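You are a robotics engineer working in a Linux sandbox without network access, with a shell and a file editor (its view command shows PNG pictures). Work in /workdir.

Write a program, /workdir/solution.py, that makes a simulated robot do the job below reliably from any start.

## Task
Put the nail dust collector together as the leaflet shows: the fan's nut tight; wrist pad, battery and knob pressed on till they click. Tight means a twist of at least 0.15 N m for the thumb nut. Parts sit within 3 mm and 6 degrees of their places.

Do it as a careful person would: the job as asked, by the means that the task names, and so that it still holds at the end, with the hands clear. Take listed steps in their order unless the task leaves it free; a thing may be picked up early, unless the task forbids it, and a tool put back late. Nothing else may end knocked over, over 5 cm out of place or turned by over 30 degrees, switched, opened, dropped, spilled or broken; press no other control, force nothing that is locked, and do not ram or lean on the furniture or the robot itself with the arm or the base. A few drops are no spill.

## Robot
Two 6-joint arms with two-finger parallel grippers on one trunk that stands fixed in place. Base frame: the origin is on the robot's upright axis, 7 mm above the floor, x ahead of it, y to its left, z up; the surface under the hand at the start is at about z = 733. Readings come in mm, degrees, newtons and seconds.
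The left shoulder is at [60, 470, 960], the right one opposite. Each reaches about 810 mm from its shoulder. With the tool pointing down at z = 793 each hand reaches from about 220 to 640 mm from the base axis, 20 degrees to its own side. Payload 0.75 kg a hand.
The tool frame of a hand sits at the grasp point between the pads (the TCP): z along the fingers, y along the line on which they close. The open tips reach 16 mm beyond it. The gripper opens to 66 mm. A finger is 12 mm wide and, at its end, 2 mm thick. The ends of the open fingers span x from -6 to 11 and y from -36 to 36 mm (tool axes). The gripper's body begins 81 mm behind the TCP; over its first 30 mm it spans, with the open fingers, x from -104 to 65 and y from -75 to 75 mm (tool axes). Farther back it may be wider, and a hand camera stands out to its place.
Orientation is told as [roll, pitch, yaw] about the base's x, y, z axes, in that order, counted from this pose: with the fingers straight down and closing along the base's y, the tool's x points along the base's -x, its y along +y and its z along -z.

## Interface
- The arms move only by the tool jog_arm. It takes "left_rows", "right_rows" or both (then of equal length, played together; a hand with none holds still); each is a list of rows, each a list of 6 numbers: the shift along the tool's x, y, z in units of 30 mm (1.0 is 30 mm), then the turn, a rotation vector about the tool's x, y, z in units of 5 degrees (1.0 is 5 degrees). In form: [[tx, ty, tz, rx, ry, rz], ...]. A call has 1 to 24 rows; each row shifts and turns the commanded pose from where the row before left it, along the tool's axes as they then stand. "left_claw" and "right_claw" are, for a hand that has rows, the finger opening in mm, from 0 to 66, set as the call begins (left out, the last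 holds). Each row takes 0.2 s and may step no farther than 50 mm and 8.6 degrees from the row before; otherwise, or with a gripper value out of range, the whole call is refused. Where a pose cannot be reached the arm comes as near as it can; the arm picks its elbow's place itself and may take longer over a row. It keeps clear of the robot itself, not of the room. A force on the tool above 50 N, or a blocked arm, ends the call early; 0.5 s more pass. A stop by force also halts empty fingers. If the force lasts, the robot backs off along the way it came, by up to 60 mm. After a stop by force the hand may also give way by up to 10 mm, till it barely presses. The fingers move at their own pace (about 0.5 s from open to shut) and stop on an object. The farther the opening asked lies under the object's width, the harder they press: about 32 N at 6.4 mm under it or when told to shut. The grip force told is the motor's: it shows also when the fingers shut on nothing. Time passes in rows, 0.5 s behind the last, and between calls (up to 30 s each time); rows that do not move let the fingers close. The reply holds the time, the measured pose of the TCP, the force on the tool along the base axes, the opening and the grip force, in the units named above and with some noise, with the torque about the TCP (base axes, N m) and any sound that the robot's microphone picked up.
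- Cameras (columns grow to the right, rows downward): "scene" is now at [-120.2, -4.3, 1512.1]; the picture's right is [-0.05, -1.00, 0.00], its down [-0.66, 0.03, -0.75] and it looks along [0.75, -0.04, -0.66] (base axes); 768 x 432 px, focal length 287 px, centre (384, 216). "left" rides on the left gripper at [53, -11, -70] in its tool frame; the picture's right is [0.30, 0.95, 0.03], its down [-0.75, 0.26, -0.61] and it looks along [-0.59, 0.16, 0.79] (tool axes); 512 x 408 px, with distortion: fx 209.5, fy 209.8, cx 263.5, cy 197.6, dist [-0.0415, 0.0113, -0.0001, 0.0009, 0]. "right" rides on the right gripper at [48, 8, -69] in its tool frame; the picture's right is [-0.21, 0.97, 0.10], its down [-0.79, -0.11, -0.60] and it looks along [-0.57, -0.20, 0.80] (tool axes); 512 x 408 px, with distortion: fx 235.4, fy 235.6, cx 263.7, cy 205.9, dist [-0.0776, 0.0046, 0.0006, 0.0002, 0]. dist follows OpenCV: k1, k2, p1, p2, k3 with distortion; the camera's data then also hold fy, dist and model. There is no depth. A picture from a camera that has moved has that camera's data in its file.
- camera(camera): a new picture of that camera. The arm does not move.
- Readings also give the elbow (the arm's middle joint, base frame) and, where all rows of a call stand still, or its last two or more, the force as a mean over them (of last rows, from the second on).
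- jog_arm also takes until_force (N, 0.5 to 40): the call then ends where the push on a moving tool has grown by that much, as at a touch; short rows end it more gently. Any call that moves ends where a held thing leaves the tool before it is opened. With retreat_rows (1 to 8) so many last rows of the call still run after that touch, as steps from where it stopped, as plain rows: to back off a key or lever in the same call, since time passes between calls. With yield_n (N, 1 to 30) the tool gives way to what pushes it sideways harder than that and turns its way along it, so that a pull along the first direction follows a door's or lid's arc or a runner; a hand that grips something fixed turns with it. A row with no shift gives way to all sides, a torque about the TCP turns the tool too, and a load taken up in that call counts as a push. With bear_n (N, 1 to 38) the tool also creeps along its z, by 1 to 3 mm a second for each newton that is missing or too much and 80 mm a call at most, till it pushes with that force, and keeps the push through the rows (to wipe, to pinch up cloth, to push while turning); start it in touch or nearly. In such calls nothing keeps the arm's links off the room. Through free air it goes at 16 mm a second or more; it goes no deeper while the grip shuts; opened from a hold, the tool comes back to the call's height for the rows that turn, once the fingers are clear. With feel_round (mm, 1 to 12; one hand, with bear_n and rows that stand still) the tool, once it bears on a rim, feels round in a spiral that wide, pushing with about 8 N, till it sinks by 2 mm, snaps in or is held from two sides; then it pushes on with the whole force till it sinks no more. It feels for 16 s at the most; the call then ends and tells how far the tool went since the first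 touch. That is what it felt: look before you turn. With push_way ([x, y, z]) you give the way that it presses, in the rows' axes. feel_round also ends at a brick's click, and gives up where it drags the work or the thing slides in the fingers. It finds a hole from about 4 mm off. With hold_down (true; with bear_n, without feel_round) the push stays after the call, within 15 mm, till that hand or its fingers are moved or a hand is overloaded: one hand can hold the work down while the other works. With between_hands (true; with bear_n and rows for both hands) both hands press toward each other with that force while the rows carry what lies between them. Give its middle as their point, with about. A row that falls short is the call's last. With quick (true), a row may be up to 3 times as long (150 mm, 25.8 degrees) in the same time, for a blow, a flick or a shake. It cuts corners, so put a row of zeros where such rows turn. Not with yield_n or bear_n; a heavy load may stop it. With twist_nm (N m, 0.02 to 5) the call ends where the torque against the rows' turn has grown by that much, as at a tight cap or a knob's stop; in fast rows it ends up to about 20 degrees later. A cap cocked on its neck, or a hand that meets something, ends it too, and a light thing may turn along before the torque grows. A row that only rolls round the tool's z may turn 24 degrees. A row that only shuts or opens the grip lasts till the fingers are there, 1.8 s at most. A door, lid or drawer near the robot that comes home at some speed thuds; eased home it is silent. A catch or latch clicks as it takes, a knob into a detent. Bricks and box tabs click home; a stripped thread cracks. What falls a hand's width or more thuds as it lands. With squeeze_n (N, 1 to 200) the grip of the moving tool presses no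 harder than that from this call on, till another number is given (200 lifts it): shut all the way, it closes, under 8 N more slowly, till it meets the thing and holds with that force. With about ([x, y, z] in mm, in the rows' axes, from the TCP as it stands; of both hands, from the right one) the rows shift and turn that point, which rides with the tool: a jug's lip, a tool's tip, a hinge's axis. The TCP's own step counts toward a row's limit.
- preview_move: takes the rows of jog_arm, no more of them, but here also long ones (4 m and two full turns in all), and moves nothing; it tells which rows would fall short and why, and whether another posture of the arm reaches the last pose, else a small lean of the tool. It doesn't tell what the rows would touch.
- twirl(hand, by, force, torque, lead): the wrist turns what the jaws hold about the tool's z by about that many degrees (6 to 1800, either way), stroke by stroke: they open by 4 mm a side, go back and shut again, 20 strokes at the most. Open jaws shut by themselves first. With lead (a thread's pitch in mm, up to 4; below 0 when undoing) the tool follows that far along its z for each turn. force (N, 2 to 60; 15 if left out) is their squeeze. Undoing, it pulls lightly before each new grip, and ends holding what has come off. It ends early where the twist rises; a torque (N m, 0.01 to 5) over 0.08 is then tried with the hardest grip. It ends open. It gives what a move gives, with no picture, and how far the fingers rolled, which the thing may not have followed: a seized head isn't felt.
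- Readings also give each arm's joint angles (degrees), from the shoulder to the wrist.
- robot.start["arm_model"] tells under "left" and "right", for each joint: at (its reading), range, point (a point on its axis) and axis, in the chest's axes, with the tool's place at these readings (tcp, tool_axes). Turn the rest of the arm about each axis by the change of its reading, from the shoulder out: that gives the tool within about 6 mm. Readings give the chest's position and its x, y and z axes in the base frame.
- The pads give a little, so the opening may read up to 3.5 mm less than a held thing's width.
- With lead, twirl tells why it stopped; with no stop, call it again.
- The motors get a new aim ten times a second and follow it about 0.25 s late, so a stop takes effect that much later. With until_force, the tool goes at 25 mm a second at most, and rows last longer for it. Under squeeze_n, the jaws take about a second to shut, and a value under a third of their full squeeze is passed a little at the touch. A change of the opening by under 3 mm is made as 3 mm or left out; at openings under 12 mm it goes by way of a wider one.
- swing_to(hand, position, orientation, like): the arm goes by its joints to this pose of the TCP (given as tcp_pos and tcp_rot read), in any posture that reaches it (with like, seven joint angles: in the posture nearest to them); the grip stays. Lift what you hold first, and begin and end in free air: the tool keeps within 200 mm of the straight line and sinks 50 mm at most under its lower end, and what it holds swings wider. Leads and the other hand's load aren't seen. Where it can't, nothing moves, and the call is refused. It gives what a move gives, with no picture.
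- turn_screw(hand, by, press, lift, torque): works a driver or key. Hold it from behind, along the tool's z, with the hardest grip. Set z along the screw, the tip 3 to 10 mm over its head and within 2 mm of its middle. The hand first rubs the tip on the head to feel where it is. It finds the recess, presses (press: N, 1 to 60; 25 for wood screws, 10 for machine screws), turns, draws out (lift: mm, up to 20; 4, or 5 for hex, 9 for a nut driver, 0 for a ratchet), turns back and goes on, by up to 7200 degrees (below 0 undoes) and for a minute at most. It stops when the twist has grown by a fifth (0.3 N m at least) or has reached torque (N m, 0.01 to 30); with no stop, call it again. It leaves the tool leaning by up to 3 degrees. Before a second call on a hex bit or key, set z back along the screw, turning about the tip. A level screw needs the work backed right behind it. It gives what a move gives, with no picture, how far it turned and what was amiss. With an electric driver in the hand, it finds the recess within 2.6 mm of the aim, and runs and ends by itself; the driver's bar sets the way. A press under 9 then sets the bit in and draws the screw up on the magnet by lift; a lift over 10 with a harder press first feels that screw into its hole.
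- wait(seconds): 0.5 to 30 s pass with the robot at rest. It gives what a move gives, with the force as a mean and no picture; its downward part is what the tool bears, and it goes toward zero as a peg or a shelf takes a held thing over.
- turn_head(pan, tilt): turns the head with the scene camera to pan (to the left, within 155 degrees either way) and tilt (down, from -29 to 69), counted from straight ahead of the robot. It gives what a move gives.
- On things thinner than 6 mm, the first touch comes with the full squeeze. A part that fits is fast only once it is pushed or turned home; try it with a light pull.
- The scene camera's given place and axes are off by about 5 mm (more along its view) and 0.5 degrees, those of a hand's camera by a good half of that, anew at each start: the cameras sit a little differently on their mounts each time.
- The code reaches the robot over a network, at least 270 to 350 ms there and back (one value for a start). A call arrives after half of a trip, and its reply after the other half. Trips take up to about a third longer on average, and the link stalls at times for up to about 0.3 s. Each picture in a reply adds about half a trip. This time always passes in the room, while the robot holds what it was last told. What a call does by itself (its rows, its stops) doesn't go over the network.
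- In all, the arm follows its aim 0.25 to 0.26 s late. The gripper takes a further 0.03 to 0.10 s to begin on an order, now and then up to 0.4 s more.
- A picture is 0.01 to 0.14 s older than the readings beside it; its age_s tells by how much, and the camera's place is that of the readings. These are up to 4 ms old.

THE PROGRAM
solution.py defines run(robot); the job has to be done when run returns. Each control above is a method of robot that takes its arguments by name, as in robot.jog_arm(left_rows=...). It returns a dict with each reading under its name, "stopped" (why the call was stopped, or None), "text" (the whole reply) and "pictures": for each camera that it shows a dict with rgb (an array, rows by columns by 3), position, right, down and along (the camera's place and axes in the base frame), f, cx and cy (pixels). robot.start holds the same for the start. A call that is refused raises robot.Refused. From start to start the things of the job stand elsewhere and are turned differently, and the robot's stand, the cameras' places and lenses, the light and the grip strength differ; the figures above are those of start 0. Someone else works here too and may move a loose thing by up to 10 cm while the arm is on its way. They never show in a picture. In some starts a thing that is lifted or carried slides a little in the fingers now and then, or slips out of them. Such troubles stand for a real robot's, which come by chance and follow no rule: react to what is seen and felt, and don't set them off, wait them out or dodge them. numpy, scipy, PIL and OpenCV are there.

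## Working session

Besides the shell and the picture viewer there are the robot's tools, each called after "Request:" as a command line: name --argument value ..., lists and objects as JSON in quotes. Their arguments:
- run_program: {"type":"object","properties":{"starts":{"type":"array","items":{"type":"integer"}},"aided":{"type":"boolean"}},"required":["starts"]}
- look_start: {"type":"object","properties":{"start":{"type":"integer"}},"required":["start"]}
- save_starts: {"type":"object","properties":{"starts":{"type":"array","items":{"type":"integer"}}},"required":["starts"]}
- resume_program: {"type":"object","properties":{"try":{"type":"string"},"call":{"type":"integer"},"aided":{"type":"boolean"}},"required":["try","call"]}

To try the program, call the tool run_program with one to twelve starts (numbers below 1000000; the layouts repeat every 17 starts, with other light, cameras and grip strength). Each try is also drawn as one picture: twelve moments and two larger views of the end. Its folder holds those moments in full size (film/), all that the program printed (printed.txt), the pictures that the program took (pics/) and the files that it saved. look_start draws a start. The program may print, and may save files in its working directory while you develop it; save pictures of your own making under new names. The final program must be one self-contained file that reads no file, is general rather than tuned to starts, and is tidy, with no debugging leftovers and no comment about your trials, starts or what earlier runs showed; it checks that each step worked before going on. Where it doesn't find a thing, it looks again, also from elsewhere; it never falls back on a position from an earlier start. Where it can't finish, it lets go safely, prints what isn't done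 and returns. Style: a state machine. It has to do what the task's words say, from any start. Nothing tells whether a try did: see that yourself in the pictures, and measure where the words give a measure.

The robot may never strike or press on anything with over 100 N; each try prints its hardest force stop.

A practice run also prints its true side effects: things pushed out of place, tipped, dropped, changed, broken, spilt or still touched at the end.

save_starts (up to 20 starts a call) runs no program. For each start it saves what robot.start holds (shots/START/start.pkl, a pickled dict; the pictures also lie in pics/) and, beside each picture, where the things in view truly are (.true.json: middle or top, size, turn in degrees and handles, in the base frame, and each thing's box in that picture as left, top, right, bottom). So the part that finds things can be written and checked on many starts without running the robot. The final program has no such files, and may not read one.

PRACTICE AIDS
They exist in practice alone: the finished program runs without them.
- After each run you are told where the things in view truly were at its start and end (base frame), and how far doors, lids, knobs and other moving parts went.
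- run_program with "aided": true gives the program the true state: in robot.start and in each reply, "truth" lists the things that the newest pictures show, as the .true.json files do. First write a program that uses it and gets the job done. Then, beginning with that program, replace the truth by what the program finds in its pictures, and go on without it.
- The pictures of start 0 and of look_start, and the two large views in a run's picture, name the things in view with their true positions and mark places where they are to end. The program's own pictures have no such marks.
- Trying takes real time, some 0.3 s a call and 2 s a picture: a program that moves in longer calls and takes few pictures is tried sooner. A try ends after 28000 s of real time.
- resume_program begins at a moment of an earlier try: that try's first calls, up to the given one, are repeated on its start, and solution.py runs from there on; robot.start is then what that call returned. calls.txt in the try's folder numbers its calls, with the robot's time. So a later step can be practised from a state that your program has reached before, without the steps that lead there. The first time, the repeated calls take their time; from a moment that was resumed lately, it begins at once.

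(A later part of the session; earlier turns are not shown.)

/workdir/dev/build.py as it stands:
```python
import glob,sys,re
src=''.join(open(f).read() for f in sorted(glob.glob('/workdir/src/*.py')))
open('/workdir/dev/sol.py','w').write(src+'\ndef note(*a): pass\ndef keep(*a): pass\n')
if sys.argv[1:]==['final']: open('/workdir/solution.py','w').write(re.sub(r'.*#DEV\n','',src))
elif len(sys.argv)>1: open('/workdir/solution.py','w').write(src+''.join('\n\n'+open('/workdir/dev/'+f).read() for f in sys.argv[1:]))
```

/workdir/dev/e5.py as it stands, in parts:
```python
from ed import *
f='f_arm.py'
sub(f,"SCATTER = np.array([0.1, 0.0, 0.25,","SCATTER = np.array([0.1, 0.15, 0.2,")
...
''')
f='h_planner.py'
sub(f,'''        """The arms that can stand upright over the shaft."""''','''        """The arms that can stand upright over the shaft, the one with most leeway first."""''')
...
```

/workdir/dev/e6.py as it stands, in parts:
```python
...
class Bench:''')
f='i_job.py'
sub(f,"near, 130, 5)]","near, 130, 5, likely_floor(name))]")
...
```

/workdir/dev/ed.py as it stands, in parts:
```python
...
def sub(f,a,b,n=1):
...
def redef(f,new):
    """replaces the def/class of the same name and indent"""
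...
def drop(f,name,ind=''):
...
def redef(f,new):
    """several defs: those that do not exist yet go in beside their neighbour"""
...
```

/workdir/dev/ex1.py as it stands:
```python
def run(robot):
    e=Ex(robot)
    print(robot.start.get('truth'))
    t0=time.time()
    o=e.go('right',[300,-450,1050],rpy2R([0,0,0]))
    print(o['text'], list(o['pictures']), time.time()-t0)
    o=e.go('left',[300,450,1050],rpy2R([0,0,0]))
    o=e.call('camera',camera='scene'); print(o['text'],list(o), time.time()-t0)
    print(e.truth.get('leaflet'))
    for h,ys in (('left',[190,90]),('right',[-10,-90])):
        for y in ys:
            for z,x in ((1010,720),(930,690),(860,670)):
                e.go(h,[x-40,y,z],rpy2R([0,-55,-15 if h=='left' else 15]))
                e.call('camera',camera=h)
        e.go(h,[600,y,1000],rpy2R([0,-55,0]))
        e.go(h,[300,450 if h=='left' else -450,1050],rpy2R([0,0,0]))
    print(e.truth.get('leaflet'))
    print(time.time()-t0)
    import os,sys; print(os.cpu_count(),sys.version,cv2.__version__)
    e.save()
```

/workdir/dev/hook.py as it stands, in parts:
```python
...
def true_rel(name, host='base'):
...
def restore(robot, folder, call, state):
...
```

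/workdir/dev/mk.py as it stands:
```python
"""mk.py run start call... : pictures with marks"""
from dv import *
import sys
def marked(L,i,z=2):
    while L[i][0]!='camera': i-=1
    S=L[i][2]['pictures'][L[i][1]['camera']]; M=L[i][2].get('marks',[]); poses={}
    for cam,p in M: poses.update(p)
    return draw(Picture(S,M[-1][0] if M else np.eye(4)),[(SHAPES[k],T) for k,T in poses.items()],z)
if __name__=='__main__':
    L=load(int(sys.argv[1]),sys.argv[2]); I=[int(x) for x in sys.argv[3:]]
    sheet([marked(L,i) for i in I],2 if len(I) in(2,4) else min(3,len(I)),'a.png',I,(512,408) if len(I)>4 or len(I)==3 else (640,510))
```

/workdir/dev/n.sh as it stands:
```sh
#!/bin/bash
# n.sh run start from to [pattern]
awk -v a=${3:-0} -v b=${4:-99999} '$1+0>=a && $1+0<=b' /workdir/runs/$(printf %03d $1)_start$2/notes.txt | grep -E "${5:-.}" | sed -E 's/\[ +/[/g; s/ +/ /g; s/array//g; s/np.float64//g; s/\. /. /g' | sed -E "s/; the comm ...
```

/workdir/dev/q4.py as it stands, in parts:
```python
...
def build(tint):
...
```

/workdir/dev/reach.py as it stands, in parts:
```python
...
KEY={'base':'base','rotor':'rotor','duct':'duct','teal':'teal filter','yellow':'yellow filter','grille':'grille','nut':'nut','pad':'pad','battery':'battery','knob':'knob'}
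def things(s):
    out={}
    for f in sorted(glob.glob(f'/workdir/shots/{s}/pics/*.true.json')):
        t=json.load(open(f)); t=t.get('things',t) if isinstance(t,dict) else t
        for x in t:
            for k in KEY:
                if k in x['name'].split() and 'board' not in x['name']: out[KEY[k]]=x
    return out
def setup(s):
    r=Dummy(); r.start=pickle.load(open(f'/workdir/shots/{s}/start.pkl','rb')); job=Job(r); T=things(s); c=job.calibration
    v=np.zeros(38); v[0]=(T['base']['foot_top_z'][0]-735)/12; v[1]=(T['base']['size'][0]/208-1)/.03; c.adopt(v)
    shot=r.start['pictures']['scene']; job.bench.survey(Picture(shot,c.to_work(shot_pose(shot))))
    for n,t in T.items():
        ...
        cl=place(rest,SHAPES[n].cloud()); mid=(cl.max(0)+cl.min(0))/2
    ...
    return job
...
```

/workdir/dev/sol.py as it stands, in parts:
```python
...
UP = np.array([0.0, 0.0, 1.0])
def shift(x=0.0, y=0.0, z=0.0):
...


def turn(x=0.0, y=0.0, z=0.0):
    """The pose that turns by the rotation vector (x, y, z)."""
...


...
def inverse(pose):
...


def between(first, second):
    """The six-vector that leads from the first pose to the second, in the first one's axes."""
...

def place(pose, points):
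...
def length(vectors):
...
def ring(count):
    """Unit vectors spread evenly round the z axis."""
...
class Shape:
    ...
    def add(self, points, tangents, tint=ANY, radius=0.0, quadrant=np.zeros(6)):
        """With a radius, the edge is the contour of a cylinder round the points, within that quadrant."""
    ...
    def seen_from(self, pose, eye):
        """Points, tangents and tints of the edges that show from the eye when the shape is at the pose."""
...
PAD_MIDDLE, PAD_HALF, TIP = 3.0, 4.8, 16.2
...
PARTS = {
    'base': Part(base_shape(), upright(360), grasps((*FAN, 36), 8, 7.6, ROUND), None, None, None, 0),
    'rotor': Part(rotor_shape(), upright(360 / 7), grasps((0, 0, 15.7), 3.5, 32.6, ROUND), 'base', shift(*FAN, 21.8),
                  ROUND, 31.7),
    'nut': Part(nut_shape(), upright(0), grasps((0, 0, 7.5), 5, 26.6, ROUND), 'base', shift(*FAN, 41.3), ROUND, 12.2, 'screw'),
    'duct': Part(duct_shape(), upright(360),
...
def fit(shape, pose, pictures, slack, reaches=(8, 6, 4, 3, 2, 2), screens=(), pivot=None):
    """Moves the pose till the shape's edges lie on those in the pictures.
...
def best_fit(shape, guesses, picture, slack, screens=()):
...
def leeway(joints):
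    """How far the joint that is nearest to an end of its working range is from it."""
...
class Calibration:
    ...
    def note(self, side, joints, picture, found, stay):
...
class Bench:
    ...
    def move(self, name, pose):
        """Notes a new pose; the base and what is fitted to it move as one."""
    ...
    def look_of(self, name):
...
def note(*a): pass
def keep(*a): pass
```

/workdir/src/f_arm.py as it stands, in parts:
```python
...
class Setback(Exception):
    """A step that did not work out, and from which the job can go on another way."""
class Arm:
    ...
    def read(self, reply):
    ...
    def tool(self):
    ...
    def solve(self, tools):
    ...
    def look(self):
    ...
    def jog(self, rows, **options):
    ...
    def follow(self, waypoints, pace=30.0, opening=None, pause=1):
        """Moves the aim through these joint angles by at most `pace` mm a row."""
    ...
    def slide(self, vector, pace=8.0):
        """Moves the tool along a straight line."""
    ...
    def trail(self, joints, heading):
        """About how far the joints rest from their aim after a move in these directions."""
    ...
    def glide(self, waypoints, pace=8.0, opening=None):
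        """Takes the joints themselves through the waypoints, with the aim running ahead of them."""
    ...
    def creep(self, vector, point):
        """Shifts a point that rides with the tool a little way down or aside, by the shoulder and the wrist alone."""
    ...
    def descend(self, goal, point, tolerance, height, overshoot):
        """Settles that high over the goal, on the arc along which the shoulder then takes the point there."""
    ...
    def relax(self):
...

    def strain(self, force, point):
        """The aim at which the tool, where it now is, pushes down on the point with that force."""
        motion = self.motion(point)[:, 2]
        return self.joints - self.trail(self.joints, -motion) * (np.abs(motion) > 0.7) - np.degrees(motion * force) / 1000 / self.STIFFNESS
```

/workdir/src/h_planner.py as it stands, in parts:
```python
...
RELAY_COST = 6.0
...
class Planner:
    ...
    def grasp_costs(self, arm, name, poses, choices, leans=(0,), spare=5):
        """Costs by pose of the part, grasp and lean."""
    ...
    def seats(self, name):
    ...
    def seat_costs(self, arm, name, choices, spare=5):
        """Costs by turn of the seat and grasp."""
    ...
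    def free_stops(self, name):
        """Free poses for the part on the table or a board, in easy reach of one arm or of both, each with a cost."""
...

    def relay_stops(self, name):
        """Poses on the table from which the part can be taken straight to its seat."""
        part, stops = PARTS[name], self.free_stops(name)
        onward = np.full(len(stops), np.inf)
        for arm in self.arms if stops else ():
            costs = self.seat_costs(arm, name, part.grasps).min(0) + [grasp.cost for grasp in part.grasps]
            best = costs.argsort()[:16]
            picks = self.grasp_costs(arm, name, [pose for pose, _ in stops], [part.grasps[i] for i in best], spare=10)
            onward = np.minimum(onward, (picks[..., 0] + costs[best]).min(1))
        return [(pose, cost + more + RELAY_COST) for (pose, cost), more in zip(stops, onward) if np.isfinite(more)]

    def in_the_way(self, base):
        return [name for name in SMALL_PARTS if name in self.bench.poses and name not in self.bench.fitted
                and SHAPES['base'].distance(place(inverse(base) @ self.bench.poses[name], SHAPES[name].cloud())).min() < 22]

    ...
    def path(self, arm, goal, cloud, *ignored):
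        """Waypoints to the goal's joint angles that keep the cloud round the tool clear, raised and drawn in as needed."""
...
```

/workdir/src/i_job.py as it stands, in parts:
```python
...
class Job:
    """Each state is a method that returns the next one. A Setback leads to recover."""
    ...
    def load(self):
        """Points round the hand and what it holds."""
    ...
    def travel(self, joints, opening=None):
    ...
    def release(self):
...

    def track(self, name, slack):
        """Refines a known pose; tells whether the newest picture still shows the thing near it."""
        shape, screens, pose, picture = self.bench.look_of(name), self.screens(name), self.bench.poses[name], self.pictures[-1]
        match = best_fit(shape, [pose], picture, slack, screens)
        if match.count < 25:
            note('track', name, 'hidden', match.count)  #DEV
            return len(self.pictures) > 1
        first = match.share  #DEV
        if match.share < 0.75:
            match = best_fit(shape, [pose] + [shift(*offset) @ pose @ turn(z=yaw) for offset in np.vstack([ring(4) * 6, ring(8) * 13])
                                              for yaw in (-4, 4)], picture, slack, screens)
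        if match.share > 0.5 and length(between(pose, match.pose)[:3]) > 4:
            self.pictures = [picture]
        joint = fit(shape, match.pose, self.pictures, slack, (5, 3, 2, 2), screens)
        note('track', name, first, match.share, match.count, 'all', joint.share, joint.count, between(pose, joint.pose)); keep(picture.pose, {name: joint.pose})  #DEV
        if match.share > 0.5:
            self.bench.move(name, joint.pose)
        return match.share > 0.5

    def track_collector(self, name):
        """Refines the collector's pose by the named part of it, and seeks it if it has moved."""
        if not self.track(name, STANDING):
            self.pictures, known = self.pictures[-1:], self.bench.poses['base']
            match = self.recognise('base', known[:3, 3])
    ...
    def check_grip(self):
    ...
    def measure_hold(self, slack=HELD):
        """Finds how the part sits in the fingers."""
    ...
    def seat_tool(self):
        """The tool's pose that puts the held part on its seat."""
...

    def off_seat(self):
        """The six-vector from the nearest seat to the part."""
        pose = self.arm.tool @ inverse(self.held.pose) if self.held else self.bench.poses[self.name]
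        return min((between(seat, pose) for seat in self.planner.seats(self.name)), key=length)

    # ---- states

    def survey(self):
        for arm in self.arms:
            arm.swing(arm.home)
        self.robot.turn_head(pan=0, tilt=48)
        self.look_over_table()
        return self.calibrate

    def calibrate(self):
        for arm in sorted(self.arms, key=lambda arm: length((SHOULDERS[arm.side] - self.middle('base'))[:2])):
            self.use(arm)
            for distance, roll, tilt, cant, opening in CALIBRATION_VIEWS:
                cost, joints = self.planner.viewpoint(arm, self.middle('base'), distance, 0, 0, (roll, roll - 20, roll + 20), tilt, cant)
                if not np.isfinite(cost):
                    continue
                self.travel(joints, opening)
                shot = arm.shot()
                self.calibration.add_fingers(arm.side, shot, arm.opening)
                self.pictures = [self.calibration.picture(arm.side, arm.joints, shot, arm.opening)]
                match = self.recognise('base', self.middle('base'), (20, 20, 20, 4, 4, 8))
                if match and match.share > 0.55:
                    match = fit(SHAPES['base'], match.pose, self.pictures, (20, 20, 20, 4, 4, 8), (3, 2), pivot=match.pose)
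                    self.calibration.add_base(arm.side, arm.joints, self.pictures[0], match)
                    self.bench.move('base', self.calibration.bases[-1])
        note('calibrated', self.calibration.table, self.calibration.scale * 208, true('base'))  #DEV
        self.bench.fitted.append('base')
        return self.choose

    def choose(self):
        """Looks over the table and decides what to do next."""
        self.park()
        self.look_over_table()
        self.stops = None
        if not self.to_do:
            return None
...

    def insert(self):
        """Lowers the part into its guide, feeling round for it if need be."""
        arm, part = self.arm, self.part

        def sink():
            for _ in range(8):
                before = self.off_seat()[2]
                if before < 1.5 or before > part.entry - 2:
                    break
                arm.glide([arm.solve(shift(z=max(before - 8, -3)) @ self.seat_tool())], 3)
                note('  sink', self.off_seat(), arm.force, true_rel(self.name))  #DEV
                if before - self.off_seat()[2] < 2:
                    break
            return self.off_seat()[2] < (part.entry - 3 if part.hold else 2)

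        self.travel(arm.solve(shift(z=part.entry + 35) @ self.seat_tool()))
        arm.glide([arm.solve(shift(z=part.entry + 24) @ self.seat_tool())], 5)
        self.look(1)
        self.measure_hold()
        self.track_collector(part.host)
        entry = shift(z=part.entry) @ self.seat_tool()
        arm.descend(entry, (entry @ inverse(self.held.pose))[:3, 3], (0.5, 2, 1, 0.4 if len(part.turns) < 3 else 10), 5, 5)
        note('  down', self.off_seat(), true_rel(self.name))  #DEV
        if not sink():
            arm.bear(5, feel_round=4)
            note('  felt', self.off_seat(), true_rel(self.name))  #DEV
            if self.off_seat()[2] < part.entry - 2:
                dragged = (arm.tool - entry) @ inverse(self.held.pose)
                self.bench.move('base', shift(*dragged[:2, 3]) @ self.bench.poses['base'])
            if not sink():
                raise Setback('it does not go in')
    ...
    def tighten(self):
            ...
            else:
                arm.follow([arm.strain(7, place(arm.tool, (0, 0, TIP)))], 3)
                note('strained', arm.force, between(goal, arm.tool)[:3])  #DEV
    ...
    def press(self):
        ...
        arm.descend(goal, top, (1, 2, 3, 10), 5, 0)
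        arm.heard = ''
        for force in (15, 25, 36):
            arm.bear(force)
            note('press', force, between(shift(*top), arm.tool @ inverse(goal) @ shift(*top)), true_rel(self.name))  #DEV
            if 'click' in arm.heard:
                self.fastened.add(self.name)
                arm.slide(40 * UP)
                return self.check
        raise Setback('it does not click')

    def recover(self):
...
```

Request:
run_program --starts '[2,6,8,11,14,15]' --aided true

```text
start 2: the program ran to its end; ended at 6 s after 4 calls; force stops 0; side effects: none; picture: runs/024_start2/film.png
truly, at the start (base frame, mm): dust collector base middle [494.0, -124.0, 763.0], turned -80.0 degrees; black fan rotor middle [542.0, 151.0, 751.0], turned -104.0 degrees; white fan duct middle [560.0, 300.0, 780.0], turned 168.0 degrees; teal carbon filter middle [328.0, -319.0, 749.0], turned 180.0 degrees; yellow pleated filter middle [549.0, -323.0, 749.0], turned -150.0 degrees; metal grille middle [425.0, -482.0, 749.0], turned 6.0 degrees; thumb nut middle [420.0, 68.0, 748.0], turned 48.0 degrees; pink wrist pad middle [569.0, -471.0, 759.0], turned 90.0 degrees; blue battery pack middle [417.0, 277.0, 753.0], turned -174.0 degrees; black speed knob middle [679.0, -365.0, 744.0], turned 106.0 degrees; duct board middle [473.0, 203.0, 743.0], turned -86.0 degrees; filter board middle [467.0, -404.0, 745.0], turned -90.0 degrees
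truly, at the end (base frame, mm): dust collector base middle [494.0, -124.0, 763.0], turned -80.0 degrees; black fan rotor middle [542.0, 151.0, 751.0], turned -104.0 degrees; white fan duct middle [560.0, 300.0, 780.0], turned 168.0 degrees; teal carbon filter middle [328.0, -319.0, 749.0], turned 180.0 degrees; yellow pleated filter middle [549.0, -323.0, 749.0], turned -150.0 degrees; metal grille middle [425.0, -482.0, 749.0], turned 6.0 degrees; thumb nut middle [420.0, 68.0, 748.0], turned 48.0 degrees; pink wrist pad middle [569.0, -471.0, 759.0], turned 90.0 degrees; blue battery pack middle [417.0, 277.0, 753.0], turned -174.0 degrees; black speed knob middle [679.0, -365.0, 744.0], turned 106.0 degrees; filter board middle [467.0, -404.0, 745.0], turned -90.0 degrees; duct board middle [473.0, 203.0, 743.0], turned -86.0 degrees

start 6: the program ran to its end; ended at 6 s after 4 calls; force stops 0; side effects: none; picture: runs/024_start6/film.png
truly, at the start (base frame, mm): dust collector base middle [449.0, -117.0, 770.0], turned -86.0 degrees; black fan rotor middle [574.0, 60.0, 759.0], turned -68.0 degrees; white fan duct middle [599.0, 241.0, 787.0], turned -68.0 degrees; teal carbon filter middle [292.0, -309.0, 756.0], turned 78.0 degrees; yellow pleated filter middle [355.0, -436.0, 758.0], turned 85.0 degrees; metal grille middle [527.0, -355.0, 758.0], turned 2.0 degrees; thumb nut middle [287.0, -28.0, 751.0], turned 42.0 degrees; pink wrist pad middle [497.0, -489.0, 765.0], turned 79.0 degrees; blue battery pack middle [412.0, 303.0, 761.0], turned -26.0 degrees; black speed knob middle [623.0, -409.0, 753.0], turned -129.0 degrees; duct board middle [477.0, 174.0, 752.0], turned -91.0 degrees; filter board middle [436.0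, -409.0, 753.0], turned -100.0 degrees
truly, at the end (base frame, mm): dust collector base middle [449.0, -117.0, 770.0], turned -86.0 degrees; black fan rotor middle [574.0, 60.0, 759.0], turned -68.0 degrees; white fan duct middle [599.0, 241.0, 787.0], turned -68.0 degrees; teal carbon filter middle [292.0, -309.0, 756.0], turned 78.0 degrees; yellow pleated filter middle [355.0, -436.0, 758.0], turned 85.0 degrees; metal grille middle [527.0, -355.0, 758.0], turned 2.0 degrees; thumb nut middle [287.0, -28.0, 751.0], turned 42.0 degrees; pink wrist pad middle [497.0, -489.0, 765.0], turned 79.0 degrees; blue battery pack middle [412.0, 303.0, 761.0], turned -26.0 degrees; black speed knob middle [623.0, -409.0, 753.0], turned -129.0 degrees; filter board middle [436.0, -409.0, 753.0], turned -100.0 degrees; duct board middle [477.0, 174.0, 752.0], turned -91.0 degrees

start 8: the program ran to its end; ended at 6 s after 4 calls; force stops 0; side effects: none; picture: runs/024_start8/film.png
truly, at the start (base frame, mm): dust collector base middle [458.0, -79.0, 757.0], turned -163.0 degrees; black fan rotor middle [546.0, 130.0, 746.0], turned -13.0 degrees; white fan duct middle [641.0, 305.0, 773.0], turned -51.0 degrees; teal carbon filter middle [418.0, -465.0, 744.0], turned -166.0 degrees; yellow pleated filter middle [392.0, -347.0, 744.0], turned 111.0 degrees; metal grille middle [561.0, -332.0, 744.0], turned -5.0 degrees; thumb nut middle [337.0, 128.0, 737.0], turned -88.0 degrees; pink wrist pad middle [617.0, -205.0, 747.0], turned 14.0 degrees; blue battery pack middle [458.0, 321.0, 747.0], turned -155.0 degrees; black speed knob middle [695.0, -477.0, 740.0], turned 166.0 degrees; duct board middle [505.0, 177.0, 738.0], turned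 -91.0 degrees
truly, at the end (base frame, mm): dust collector base middle [458.0, -79.0, 757.0], turned -163.0 degrees; black fan rotor middle [546.0, 130.0, 746.0], turned -13.0 degrees; white fan duct middle [641.0, 305.0, 773.0], turned -51.0 degrees; teal carbon filter middle [418.0, -465.0, 744.0], turned -166.0 degrees; yellow pleated filter middle [392.0, -347.0, 744.0], turned 111.0 degrees; metal grille middle [561.0, -332.0, 744.0], turned -5.0 degrees; thumb nut middle [337.0, 128.0, 737.0], turned -88.0 degrees; pink wrist pad middle [617.0, -205.0, 747.0], turned 14.0 degrees; blue battery pack middle [458.0, 321.0, 747.0], turned -155.0 degrees; black speed knob middle [695.0, -477.0, 740.0], turned 166.0 degrees; filter board middle [489.0, -397.0, 740.0], turned -81.0 degrees

start 11: the program ran to its end; ended at 6 s after 4 calls; force stops 0; side effects: none; picture: runs/024_start11/film.png
truly, at the start (base frame, mm): dust collector base middle [438.0, -78.0, 765.0], turned -174.0 degrees; black fan rotor middle [592.0, 137.0, 754.0], turned -125.0 degrees; white fan duct middle [630.0, 324.0, 782.0], turned -26.0 degrees; teal carbon filter middle [468.0, -247.0, 752.0], turned -16.0 degrees; yellow pleated filter middle [425.0, -400.0, 752.0], turned 92.0 degrees; metal grille middle [658.0, -201.0, 749.0], turned 110.0 degrees; thumb nut middle [373.0, 52.0, 745.0], turned 108.0 degrees; pink wrist pad middle [560.0, -413.0, 760.0], turned -6.0 degrees; blue battery pack middle [406.0, 237.0, 756.0], turned -126.0 degrees; black speed knob middle [710.0, -404.0, 747.0], turned 18.0 degrees; duct board middle [513.0, 237.0, 746.0], turned -102.0 degrees; filter board middle [530.0, -370.0, 748.0], turned -97.0 degrees
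truly, at the end (base frame, mm): dust collector base middle [438.0, -78.0, 765.0], turned -174.0 degrees; black fan rotor middle [592.0, 137.0, 754.0], turned -125.0 degrees; white fan duct middle [630.0, 324.0, 782.0], turned -26.0 degrees; teal carbon filter middle [468.0, -247.0, 752.0], turned -16.0 degrees; yellow pleated filter middle [425.0, -400.0, 752.0], turned 92.0 degrees; metal grille middle [658.0, -201.0, 749.0], turned 110.0 degrees; thumb nut middle [373.0, 52.0, 745.0], turned 108.0 degrees; pink wrist pad middle [560.0, -413.0, 760.0], turned -6.0 degrees; blue battery pack middle [406.0, 237.0, 756.0], turned -126.0 degrees; black speed knob middle [710.0, -404.0, 747.0], turned 18.0 degrees; filter board middle [530.0, -370.0, 748.0], turned -97.0 degrees; duct board middle [513.0, 237.0, 746.0], turned -102.0 degrees

start 14: the program ran to its end; ended at 6 s after 4 calls; force stops 0; side effects: none; picture: runs/024_start14/film.png
truly, at the start (base frame, mm): dust collector base middle [457.0, -75.0, 769.0], turned -79.0 degrees; black fan rotor middle [522.0, 126.0, 758.0], turned -4.0 degrees; white fan duct middle [481.0, 379.0, 785.0], turned 25.0 degrees; teal carbon filter middle [357.0, -456.0, 756.0], turned -86.0 degrees; yellow pleated filter middle [506.0, -281.0, 756.0], turned 174.0 degrees; metal grille middle [342.0, -308.0, 756.0], turned 107.0 degrees; thumb nut middle [309.0, 56.0, 749.0], turned -80.0 degrees; pink wrist pad middle [526.0, -458.0, 766.0], turned 92.0 degrees; blue battery pack middle [405.0, 207.0, 760.0], turned -177.0 degrees; black speed knob middle [483.0, -465.0, 757.0], turned 173.0 degrees; duct board middle [460.0, 204.0, 750.0], turned -85.0 degrees; filter board middle [424.0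, -396.0, 752.0], turned -88.0 degrees; leaflet middle [737.0, -158.0, 875.0], turned -95.0 degrees
truly, at the end (base frame, mm): dust collector base middle [457.0, -75.0, 769.0], turned -79.0 degrees; black fan rotor middle [522.0, 126.0, 758.0], turned -4.0 degrees; white fan duct middle [481.0, 379.0, 785.0], turned 25.0 degrees; teal carbon filter middle [357.0, -456.0, 756.0], turned -86.0 degrees; yellow pleated filter middle [506.0, -281.0, 756.0], turned 174.0 degrees; metal grille middle [342.0, -308.0, 756.0], turned 107.0 degrees; thumb nut middle [309.0, 56.0, 749.0], turned -80.0 degrees; pink wrist pad middle [526.0, -458.0, 766.0], turned 92.0 degrees; blue battery pack middle [405.0, 207.0, 760.0], turned -177.0 degrees; black speed knob middle [483.0, -465.0, 757.0], turned 173.0 degrees; filter board middle [424.0, -396.0, 752.0], turned -88.0 degrees; duct board middle [460.0, 204.0, 750.0], turned -85.0 degrees

start 15: the program ran to its end; ended at 6 s after 4 calls; force stops 0; side effects: none; picture: runs/024_start15/film.png
truly, at the start (base frame, mm): dust collector base middle [458.0, -110.0, 762.0], turned -177.0 degrees; black fan rotor middle [457.0, 124.0, 751.0], turned -11.0 degrees; white fan duct middle [498.0, 362.0, 778.0], turned 75.0 degrees; teal carbon filter middle [480.0, -308.0, 749.0], turned -173.0 degrees; yellow pleated filter middle [375.0, -499.0, 749.0], turned -20.0 degrees; metal grille middle [297.0, -367.0, 749.0], turned -93.0 degrees; thumb nut middle [374.0, 65.0, 742.0], turned -171.0 degrees; pink wrist pad middle [542.0, -441.0, 759.0], turned 97.0 degrees; blue battery pack middle [327.0, 288.0, 753.0], turned 33.0 degrees; black speed knob middle [464.0, -503.0, 750.0], turned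 -168.0 degrees; duct board middle [430.0, 214.0, 743.0], turned -90.0 degrees; filter board middle [437.0, -390.0, 745.0], turned -83.0 degrees; leaflet middle [719.0, -42.0, 869.0], turned -94.0 degrees
truly, at the end (base frame, mm): dust collector base middle [458.0, -110.0, 762.0], turned -177.0 degrees; black fan rotor middle [457.0, 124.0, 751.0], turned -11.0 degrees; white fan duct middle [498.0, 362.0, 778.0], turned 75.0 degrees; teal carbon filter middle [480.0, -308.0, 749.0], turned -173.0 degrees; yellow pleated filter middle [375.0, -499.0, 749.0], turned -20.0 degrees; metal grille middle [297.0, -367.0, 749.0], turned -93.0 degrees; thumb nut middle [374.0, 65.0, 742.0], turned -171.0 degrees; pink wrist pad middle [542.0, -441.0, 759.0], turned 97.0 degrees; blue battery pack middle [327.0, 288.0, 753.0], turned 33.0 degrees; black speed knob middle [464.0, -503.0, 750.0], turned -168.0 degrees; filter board middle [437.0, -390.0, 745.0], turned -83.0 degrees; duct board middle [430.0, 214.0, 743.0], turned -90.0 degrees
```

```bash
cd /workdir/dev; cat > p.py <<'E'
from ed import *
redef('h_planner.py','''
    def relay_stops(self, name):
        """Free poses for the part, each with the cost of getting it on to its seat, by way of others if need be."""
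        choices, stops = PARTS[name].grasps, self.free_stops(name)
        if not stops:
            return []
        poses, costs = zip(*stops)
        holds = np.array([self.grasp_costs(arm, name, poses, choices, spare=10)[..., 0] for arm in self.arms]).swapaxes(0, 1)
        onward = np.array([self.seat_costs(arm, name, choices).min(0) for arm in self.arms])
        for _ in range(3):
            totals = (holds + onward + [grasp.cost for grasp in choices]).min((1, 2)) + costs + RELAY_COST
            onward = np.minimum(onward, (holds + totals[:, None, None]).min(0))
        return [(pose, total) for pose, total in zip(poses, totals) if np.isfinite(total)]
''')
redef('f_arm.py','''
    def strain(self, force, point):
        """Aims so that the tool, where it now is, pushes straight down with that force at a point in its own frame."""
        motion = self.motion(place(self.tool, point))[:, 2]
        slack = self.trail(self.joints, -motion) * (np.abs(motion) > 0.7)
        self.follow([self.joints - slack - np.degrees(motion * force) / 1000 / self.STIFFNESS], 3)

    def push(self, point, most, depth=np.inf):
        """Pushes down ever harder, till there is a click or the point has sunk that deep; tells whether it clicked."""
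        self.heard, floor = '', place(self.tool, point)[2] - depth
        first = place(self.tool, point)  #DEV
        for force in range(8, most + 1, 5):
            self.strain(force, point)
            note('  push', force, self.force, place(self.tool, point) - first, self.heard.split('head pan')[-1][20:].replace('\\n', ' | ')[:150])  #DEV
            if 'click' in self.heard or place(self.tool, point)[2] < floor:
                break
        self.relax()
        return 'click' in self.heard
''')
redef('f_arm.py','''
    def bear(self):
        pass

    def feel_round(self):
        reply = self.jog([[0.0] * 6] * 4, bear_n=5, feel_round=4, push_way=(-self.tool[2, :3]).tolist())
        note('feel', self.force, reply['text'].split('head pan')[1][20:].replace('\\n', ' | ')[:150])  #DEV
        self.relax()
''')
drop('f_arm.py','bear','    ')
sub('i_job.py','arm.follow([arm.strain(7, place(arm.tool, (0, 0, TIP)))], 3)','arm.strain(7, (0, 0, TIP))')
redef('i_job.py','''
    def off_seat(self):
        """The six-vector from the nearest seat to the part."""
        pose = self.arm.tool @ inverse(self.held.pose) if self.held else self.bench.poses[self.name]
        return min((between(seat, pose) for seat in self.planner.seats(self.name)), key=length)

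    def lean_in(self):
        """Sets one corner of the part into its guide and slides that corner home, so that the rest can follow."""
        arm, entry, foot = self.arm, self.part.entry, np.array([*self.part.foot, 0])
        seat, depth, options = self.seat_tool() @ inverse(self.held.pose), min(entry, 5), []
        for side in np.array([*itertools.product((-1, 1), (-1, 1), (0,))]):
            corner, home = side * np.abs(foot), seat[:3, :3] @ (side * np.sign(foot))
            slope = np.clip(np.degrees((depth / 3 + 1.1) / corner[:2]), -8, 8)
            pose = shift(*-2.5 * home) @ seat @ shift(*corner[:2], entry - depth) @ turn(-slope[1], slope[0]) @ shift(*-corner)
            options.append((pose, corner, home))
        pose, corner, home = max(options, key=lambda option: leeway(arm.solve(option[0] @ self.held.pose)))
        arm.descend(pose @ self.held.pose, place(pose, corner), (1, 2, 1, 0.5), depth + 6, 0)
        note('  leant', corner, between(pose, arm.tool @ inverse(self.held.pose)), arm.force)  #DEV
        point = place(arm.tool @ inverse(self.held.pose), corner)
        arm.creep((place(seat, corner) + 2 * home - point) * (1, 1, 0) - 1.5 * UP, point)

    def feel_in(self):
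        """Lowers the part straight into its guide, and feels round for that if it meets the rim."""
        arm, entry = self.arm, self.part.entry
        goal = shift(z=entry) @ self.seat_tool()
        arm.descend(goal, (goal @ inverse(self.held.pose))[:3, 3], (0.6, 2, 1, 1 if len(self.part.turns) < 3 else 10), 5, 4)
        note('  down', self.off_seat(), arm.force, true_rel(self.name))  #DEV
        if self.off_seat()[2] > entry - 2.5:
            arm.feel_round()
            if self.off_seat()[2] < entry - 2.5:
                dragged = (arm.tool - goal) @ inverse(self.held.pose)
                self.bench.move('base', shift(*dragged[:2, 3]) @ self.bench.poses['base'])

    def sink(self):
        """Lowers the part along its guide as far as it goes without force."""
        for _ in range(8):
            before = self.off_seat()[2]
            self.arm.glide([self.arm.solve(shift(z=max(before - 7, -2)) @ self.seat_tool())], 3)
            note('  sink', self.off_seat(), self.arm.force, true_rel(self.name))  #DEV
            if not 1.5 < self.off_seat()[2] < before - 3:
                break
''')
redef('i_job.py','''
    def insert(self):
        """Takes the part into its guide and down to its seat."""
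        arm, part = self.arm, self.part
        self.travel(arm.solve(shift(z=part.entry + 35) @ self.seat_tool()))
        arm.glide([arm.solve(shift(z=part.entry + 24) @ self.seat_tool())], 5)
        self.look(1)
        self.measure_hold()
        self.track_collector(part.host)
        if part.foot:
            self.lean_in()
        else:
            self.feel_in()
        note('  entered', self.off_seat(), arm.force, true_rel(self.name))  #DEV
        self.sink()
        self.check_grip()
        if self.off_seat()[2] > max(part.entry - 3, 2.5):
            raise Setback('it does not go in')
        if part.hold == 'click' and arm.push(inverse(self.held.pose)[:3, 3], 38):
            self.fastened.add(self.name)
        elif not part.hold and self.off_seat()[2] > 1.5:
            arm.push(inverse(self.held.pose)[:3, 3], 23, self.off_seat()[2] - 1.5)
        arm.relax()
        self.look()
        self.measure_hold()
        note('  in', self.off_seat(), true_rel(self.name))  #DEV
        self.release()
        self.bench.fitted.append(self.name)
        return self.check
''')
sub('i_job.py','''        arm.heard = \'\'
        for force in (15, 25, 36):
            arm.bear(force)
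            note('press', force, between(shift(*top), arm.tool @ inverse(goal) @ shift(*top)), true_rel(self.name))  #DEV
            if 'click' in arm.heard:
                self.fastened.add(self.name)
                arm.slide(40 * UP)
                return self.check
        raise Setback('it does not click')
''','''        if not arm.push(place(inverse(goal), top), 38):
            raise Setback('it does not click')
        self.fastened.add(self.name)
        arm.slide(40 * UP)
        return self.check
''')
E
python p.py; python build.py
python - <<'E'
s=open('reach.py').read()
s=s.replace("'board' not in x['name']","'board' not in x['name'] and 'towel' not in x['name']")
s=s.replace("""r.start=pickle.load(open(f'/workdir/shots/{s}/start.pkl','rb')); job=Job(r); T=things(s);""","""r.start,shot,T=cached(s); job=Job(r);""")
s=s.replace("shot=r.start['pictures']['scene']; ","")
s=s.replace("def setup(s):",'''import os
def cached(s):
    f=f'/workdir/dev/lay{s}.pkl'
    if not os.path.exists(f):
        d=[d for d in sorted(glob.glob('/workdir/runs/*')) if int(d.split('start')[1])%17==s and int(d.split('/')[-1][:3]) in(4,9,17,18,24)][-1]
        L=pickle.load(open(d+'/log.pkl','rb')); o=[x[2] for x in L if x[0]=='camera' and x[1]['camera']=='scene'][0]
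        T=things(s); T.update({KEY[k]:x for x in o['truth'] for k in KEY if k in x['name'].split() and 'board' not in x['name'] and 'towel' not in x['name']})
        pickle.dump((L[0][2],o['pictures']['scene'],T),open(f,'wb'))
    return pickle.load(open(f,'rb'))
def setup(s):''')
open('reach.py','w').write(s)
E
cat > all.sh <<'E'
export OMP_NUM_THREADS=1; (python $1 0 1 2 3 4 5 6 7 8 > o1 2>&1 & python $1 9 10 11 12 13 14 15 16 > o2 2>&1; wait); cat o1 o2
E
time bash all.sh reach.py
```

```text
0 [ 351.  -34. -176.] base*:l8/30>30 roto:l2 nut:l2 duct:l1 teal:r2 yell:r2 gril:r5/30>30w34 pad:r5 batt*:l10/40>50 batt:l2/10>10 knob*:r13/40>40 knob:r2
Traceback (most recent call last):
  File "/workdir/dev/reach.py", line 51, in <module>
    job=setup(s); r=play(job); print(s,between(np.eye(4),job.bench.poses['base'])[[0,1,5]].round(),r,flush=True)
  File "/workdir/dev/reach.py", line 22, in setup
    r=Dummy(); r.start,shot,T=cached(s); job=Job(r); c=job.calibration
                              ~~~~~~^^^
  File "/workdir/dev/reach.py", line 17, in cached
    L=pickle.load(open(d+'/log.pkl','rb')); o=[x[2] for x in L if x[0]=='camera' and x[1]['camera']=='scene'][0]
                  ~~~~^^^^^^^^^^^^^^^^^^^
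FileNotFoundError: [Errno 2] No such file or directory: '/workdir/runs/009_start35/log.pkl'
Traceback (most recent call last):
  File "/workdir/dev/reach.py", line 51, in <module>
    job=setup(s); r=play(job); print(s,between(np.eye(4),job.bench.poses['base'])[[0,1,5]].round(),r,flush=True)
  File "/workdir/dev/reach.py", line 22, in setup
    r=Dummy(); r.start,shot,T=cached(s); job=Job(r); c=job.calibration
                              ~~~~~~^^^
  File "/workdir/dev/reach.py", line 17, in cached
    L=pickle.load(open(d+'/log.pkl','rb')); o=[x[2] for x in L if x[0]=='camera' and x[1]['camera']=='scene'][0]
                  ~~~~^^^^^^^^^^^^^^^^^^^
FileNotFoundError: [Errno 2] No such file or directory: '/workdir/runs/009_start26/log.pkl'
real	0m10.324s
user	0m9.797s
sys	0m0.703s
```

```bash
cd /workdir/runs; ls 009_start35 009_start35/pics; cat 009_start35/pics/*scene.json | tail -3 | cut -c1-400; grep -n "009" ../dev/sv1.py | head
```

```text
009_start35:
film
film.png
pics
printed.txt
solution.py

009_start35/pics:
000_left.json
000_left.png
000_right.json
000_right.png
000_scene.json
000_scene.png
{"position": [-133.4, 1.8, 1491.5], "right": [0.0233, -0.9997, 0.0], "down": [-0.8258, -0.0192, -0.5636], "along": [0.5634, 0.0131, -0.8261], "f": 261.2, "cx": 384.0, "cy": 216.0, "age_s": 0.085}
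```

```bash
cd /workdir/runs; cat 009_start35/printed.txt | tail -5; tail -12 009_start35/solution.py; cat ../dev/sv1.py | head -20
```

```text
                                             ~~~~~~^^^^^^^^^^^^^^^^^^^^^^^^^^^^^^^^^^^^^^^^^^^^^^^^^^^^^^^^^^^^^^^^^^^^^^
  File "solution.py", line 330, in grasps
    sag = PAD_HALF * abs(math.sin(math.radians(tilt))) - bite * (1 - math.cos(math.radians(tilt)))
          ^^^^^^^^
NameError: name 'PAD_HALF' is not defined
        def f(**k):
            try: o = getattr(s.r, n)(**k)
            except s.Refused as e: note('REFUSED', n, e); raise
            s.add(n, k, o); return o
        return f
main = run
def run(robot):
    t = time.process_time()
    try: main(Tap(robot))
    except Exception: note(traceback.format_exc()); print(traceback.format_exc()[-600:])
    note('cpu', time.process_time() - t)
    pickle.dump(LOG, open('log.pkl', 'wb')); open('notes.txt', 'w').write('\n'.join(NOTES) + '\n')
from dv import *
import sys,time
ims=[]
for n,s in eval(sys.argv[1]):
    L=load(n,s); S=[x for x in shots(L) if x['name']=='scene'][0]; c=Calibration(L[0][2]); b=Bench(); t0=time.time(); p=Picture(S,c.to_work(shot_pose(S))); b.survey(p); out=[]
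    for k,T in b.poses.items():
        t=[t for t in S['truth'] or () if k.split()[0] in t['name'].split() and 'board' not in t['name']]
        if t: P=place(T,SHAPES[k].cloud()); out.append('%s %d'%(k[:4],length((P.min(0)+P.max(0))[:2]/2-t[0]['centre'][:2])))
    print(s,out,'%.1f'%(time.time()-t0))
    ims.append(draw(p,b.others(),1,g=1)[:300,100:668]); m=(np.stack([b.wood*200+b.table*55,b.table*55,b.slate*200+b.table*55],-1)[::-1,::-1]).astype(np.uint8); ims.append(m)
sheet(ims,4,'a.png',None,(400,210))
```

```bash
cd /workdir/dev; cat > res.sh <<'E'
#!/bin/bash
# res.sh folder call state
cat > t_res.py <<F
def run(robot):
    job=restore(robot,'$1',$2,'$3'); job.run(job.$3)
F
python build.py t_res.py hook.py && python -c "import sol; print('ok')"
E
chmod +x res.sh; ./res.sh 019_start0 273 insert
```

```text
ok
```

Request:
resume_program --try "019_start0" --call 273 --aided true

```text
start 0: the program ran to its end; ended at 744 s after 58 calls; force stops 0; side effects: none; picture: runs/025_start0/film.png
truly, at the start (base frame, mm): dust collector base middle [526.0, 29.0, 759.0], turned -168.0 degrees; black fan rotor middle [584.0, 183.0, 748.0], turned -47.0 degrees; white fan duct middle [508.0, 364.0, 777.0], turned 47.0 degrees; teal carbon filter middle [477.0, -335.0, 746.0], turned 8.0 degrees; yellow pleated filter middle [435.0, -205.0, 746.0], turned 104.0 degrees; metal grille middle [615.0, -144.0, 746.0], turned 116.0 degrees; thumb nut middle [403.0, 164.0, 739.0], turned -66.0 degrees; pink wrist pad middle [627.0, -289.0, 756.0], turned -76.0 degrees; blue battery pack middle [389.0, 451.0, 750.0], turned -170.0 degrees; black speed knob middle [690.0, -240.0, 741.0], turned -60.0 degrees; duct board middle [499.0, 330.0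, 740.0], turned -103.0 degrees
truly, at the end (base frame, mm): dust collector base middle [346.0, -49.0, 759.0], turned -165.0 degrees; white fan duct middle [384.0, -38.0, 788.0], turned -165.0 degrees; teal carbon filter middle [392.0, -48.0, 817.0], turned 15.0 degrees; yellow pleated filter middle [435.0, -205.0, 746.0], turned 104.0 degrees; metal grille middle [615.0, -144.0, 746.0], turned 116.0 degrees; pink wrist pad middle [627.0, -289.0, 756.0], turned -76.0 degrees; blue battery pack middle [389.0, 451.0, 750.0], turned -170.0 degrees; black speed knob middle [690.0, -240.0, 741.0], turned -60.0 degrees; duct board middle [499.0, 330.0, 740.0], turned -103.0 degrees; filter board middle [514.0, -249.0, 742.0], turned -76.0 degrees; teal towel middle [789.0, 508.0, 761.0], its own corners [[759.0, 634.0, 734.0], [803.0, 497.0, 734.0], [897.0, 429.0, 734.0], [762.0, 568.0, 798.0]], 17% lying open
teal filter: it is not on its seat
teal filter: not found
teal filter: not found
teal filter: not found
teal filter: not found
```

```bash
cd /workdir/dev; W=170 ./n.sh 25 0 | grep -vE "moved [01]|settled|follow|track|miss" | head -150
```

```text
0 == insert teal filter right
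3 hold 0 0 0.84 142 [0 0 0 -0.1 0 0 ] w 6.60
7 leant [-52 -52 0] [2.2 0.3 -0.4 -1. 1. 0.6] [-4.2 -7.4 4.9]
8 entered [-0.5 0.2 31.5 1.2 -0.6 0.8] [-1.5 -1. 2.9] (T([-43.7, 11.7, 98.5]), -179.0, 4)
9 sink [2.6 0.8 27.9 0 -0.5 0.2] [-6.1 -8.2 4.7] (T([-46.1, 10.3, 94.5]), -179.0, 9)
10 sink [1.6 0.5 21.7 0.1 -0.6 0.1] [-1.4 -3.9 4.9] (T([-46.1, 10.3, 89.4]), -180.0, 16)
11 sink [1.5 0.8 16.8 0.2 -0.5 0.1] [-2.3 -4.9 6.5] (T([-46.1, 10.3, 84.4]), -180.0, 21)
12 sink [1.5 0.8 16.8 0.2 -0.5 0 ] [-1.5 -4.1 12. ] (T([-46.1, 10.3, 84.4]), -180.0, 21)
13 push 8 [0.9 1.2 18.2] [0 -0.1 0 ] 
14 push 13 [-2.1 -3. 18.9] [0 -0.1 0.1] 
15 push 18 [-0.6 -1.6 20.6] [-0.1 -0.3 0.2] 
16 push 23 [0 0 27.6] [-0.1 -0.4 0.1] 
19 hold 6 -6 0.71 156 [-3.8 0.1 2.9 -0.5 19.6 -0.5] w 6.60
19 in [4.7 0.6 18.6 -0.2 -20.2 -0.4] (T([-44.9, 11. , 84.4]), -180.0, 20)
21 == check teal filter right
23 check 0.42 241 [-3.2 -1.1 27.8 2.2 4.9 -1.7] (T([-44.9, 11. , 84.4]), -180.0, 20)
23 SETBACK it is not on its seat
23 == recover teal filter right
25 == choose teal filter right
27 == find teal filter right
29 recognise teal filter 0.19 187 280 [364.5 439.7 2.9 0.9 0.4 -170 ] moved 64.88
31 recognise teal filter 0.24 194 254 [365.3 467.1 1. 3.2 2.8 100.4] moved 75.32
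31 SETBACK not found
31 == recover teal filter left
34 == choose teal filter left
36 == find teal filter left
38 recognise teal filter 0.15 179 280 [365. 436.5 2.1 -0.1 -0.7 -170.2] moved 63.92
40 recognise teal filter 0.22 202 268 [368.5 441.1 1.7 0.3 3.1 97.5] moved 61.60
40 SETBACK not found
40 == recover teal filter left
43 == choose teal filter left
45 == find teal filter left
47 recognise teal filter 0.18 187 280 [364.5 440.2 2.4 0.4 -0.3 -170 ] moved 63.24
49 recognise teal filter 0.21 197 254 [365.3 467.1 0.6 3.3 3.1 100.3] moved 73.49
49 SETBACK not found
49 == recover teal filter left
52 == choose teal filter left
54 == find teal filter left
56 recognise teal filter 0.11 205 296 [365. 438. 1.9 1.1 0.9 100.4] moved 64.96
58 recognise teal filter 0.25 192 254 [364.4 472.4 1. 3.5 3.8 99.9] moved 80.02
58 SETBACK not found
58 cpu 21.41
```

```bash
cd /workdir/dev; W=170 ./n.sh 25 0 0 8; W=170 ./n.sh 19 0 271 285 "track|hold"; python mk.py 25 0 3 23
```

```text
0 == insert teal filter right
3 hold 0 0 0.84 142 [0 0 0 -0.1 0 0 ] w 6.60
3 track duct 0.67 0.92 49 all 0.92 48 [-4.6 -0.1 0 0 0 0.2]
5 moved 111111 [0.7 0.2 -2.1 -0.1 0.2 0.2]
6 moved 001011 [0.8 0.4 0.6 -0.2 0.2 0 ]
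6 settled 2 [0.8 0.4 0.6 -0.2 0.2 0 ]
7 leant [-52 -52 0] [2.2 0.3 -0.4 -1. 1. 0.6] [-4.2 -7.4 4.9]
8 entered [-0.5 0.2 31.5 1.2 -0.6 0.8] [-1.5 -1. 2.9] (T([-43.7, 11.7, 98.5]), -179.0, 4)
271 hold 0 0 0.83 142 [-0.3 0.2 0.1 0.1 -0.1 -0.1] w 6.60
273 hold 0 0 0.85 142 [0 0 0 0 -0.1 0 ] w 6.60
273 track duct 0.90 0.90 92 all 0.89 92 [-0.7 0.4 0 0 0 0.4]
276 hold 0 0 0.82 142 [0 0 0 -0.1 0 0 ] w 6.60
276 track duct 0.98 0.98 44 all 0.67 138 [0.3 0.4 0 0 0 -0.4]
```

View /workdir/pics/a.png

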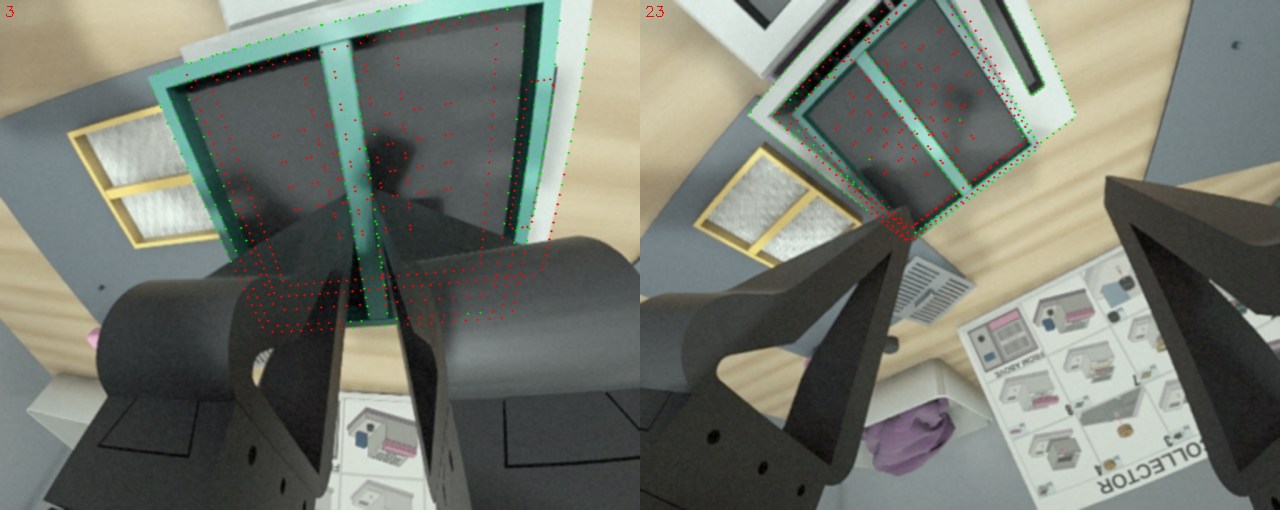

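```bash
cd /workdir/dev; cat > p.py <<'E'
from ed import *
redef('i_job.py','''
    def track(self, name, slack):
        """Refines a known pose; tells whether the newest picture still shows the thing near it."""
        shape, screens, pose, picture = self.bench.look_of(name), self.screens(name), self.bench.poses[name], self.pictures[-1]
        match = fit(shape, pose, [picture], slack, (6, 4, 3, 2, 2), screens)
        first = match.share  #DEV
        if match.count < 25:
            note('track', name, 'hidden', match.count)  #DEV
            return len(self.pictures) > 1
        if match.count > min(75, len(shape.seen_from(pose, picture.eye)[0]) / 2):
            match = best_fit(shape, [pose, match.pose], picture, slack, screens)
            if match.share < 0.75:
                guesses = [shift(*offset) @ pose @ turn(z=yaw) for offset in np.vstack([ring(4) * 6, ring(8) * 13]) for yaw in (-4, 4)]
                match = best_fit(shape, [match.pose] + guesses, picture, slack, screens)
            if match.share > 0.5 and length(between(pose, match.pose)[:3]) > 4:
                self.pictures = [picture]
            pose = match.pose
        joint = fit(shape, pose, self.pictures, slack, (5, 3, 2, 2), screens)
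        note('track', name, first, match.share, match.count, 'all', joint.share, joint.count, between(self.bench.poses[name], joint.pose)); keep(picture.pose, {name: joint.pose})  #DEV
        if match.share > 0.5:
            self.bench.move(name, joint.pose)
        return match.share > 0.5
''')
redef('i_job.py','''
    def sink(self, height):
        """Lowers the part along its guide to that height over the seat, or as far as it goes without force."""
        for _ in range(8):
            before = self.off_seat()[2]
            self.arm.glide([self.arm.solve(shift(z=max(before - 7, height - 2)) @ self.seat_tool())], 3)
            note('  sink', self.off_seat(), self.arm.force, true_rel(self.name))  #DEV
            if not height + 1.5 < self.off_seat()[2] < before - 3:
                break
        self.look()
        self.measure_hold()

    def on_rim(self):
        """Whether some of the held part's underside has not got into its guide."""
        off = self.off_seat()
        return off[2] + np.radians(np.abs(off[[4, 3]])) @ np.abs(self.part.foot or (0, 0)) > max(self.part.entry - 1.5, 3.5)
''')
sub('i_job.py','''        self.sink()
        self.check_grip()
        if self.off_seat()[2] > max(part.entry - 3, 2.5):
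            raise Setback('it does not go in')
''','''        self.sink(max(part.entry - 8, 0))
        note('  sunk', self.off_seat(), true_rel(self.name))  #DEV
        if self.on_rim():
            raise Setback('it does not go in')
        if part.entry > 15:
            self.sink(0)
''')
sub('i_job.py','''        arm.relax()
        self.look()
        self.measure_hold()
        note('  in',''','''        arm.relax()
        note('  in',''')
E
python p.py; ./res.sh 019_start0 271 align
```

```text
ok
```

Request:
resume_program --try "019_start0" --call 271 --aided true

```text
start 0: the program ran to its end; ended at 920 s after 138 calls; force stops 0; side effects: none; picture: runs/026_start0/film.png
truly, at the start (base frame, mm): dust collector base middle [526.0, 29.0, 759.0], turned -168.0 degrees; black fan rotor middle [584.0, 183.0, 748.0], turned -47.0 degrees; white fan duct middle [508.0, 364.0, 777.0], turned 47.0 degrees; teal carbon filter middle [477.0, -335.0, 746.0], turned 8.0 degrees; yellow pleated filter middle [435.0, -205.0, 746.0], turned 104.0 degrees; metal grille middle [615.0, -144.0, 746.0], turned 116.0 degrees; thumb nut middle [403.0, 164.0, 739.0], turned -66.0 degrees; pink wrist pad middle [627.0, -289.0, 756.0], turned -76.0 degrees; blue battery pack middle [389.0, 451.0, 750.0], turned -170.0 degrees; black speed knob middle [690.0, -240.0, 741.0], turned -60.0 degrees; duct board middle [499.0, 330.0, 740.0], turned -103.0 degrees
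truly, at the end (base frame, mm): dust collector base middle [346.0, -49.0, 759.0], turned -165.0 degrees; black fan rotor middle [386.0, -50.0, 764.0], turned -82.0 degrees; white fan duct middle [383.0, -40.0, 788.0], turned -165.0 degrees; yellow pleated filter middle [386.0, -52.0, 815.0], turned -165.0 degrees; metal grille middle [387.0, -51.0, 831.0], turned -165.0 degrees; thumb nut middle [386.0, -50.0, 780.0], turned 39.0 degrees; pink wrist pad middle [627.0, -289.0, 756.0], turned -76.0 degrees; blue battery pack middle [389.0, 451.0, 750.0], turned -170.0 degrees; black speed knob middle [690.0, -240.0, 741.0], turned -60.0 degrees; filter board middle [514.0, -249.0, 742.0], turned -76.0 degrees; purple t-shirt middle [906.0, -344.0, 776.0], its own corners (two of the hem, then the upper outer ends) [[798.0, -347.0, 750.0], [918.0, -324.0, 738.0], [818.0, -456.0, 742.0], [822.0, -280.0, 738.0]], the middle of its top edge [1029.0, -351.0, 745.0], 13% lying open; white laundry tub middle [914.0, -355.0, 769.0], turned -85.0 degrees; duct board middle [499.0, 330.0, 740.0], turned -103.0 degrees
pad: no grasp reaches it
pad: no grasp reaches it
pad: no grasp reaches it
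pad: no grasp reaches it
pad: no grasp reaches it
```

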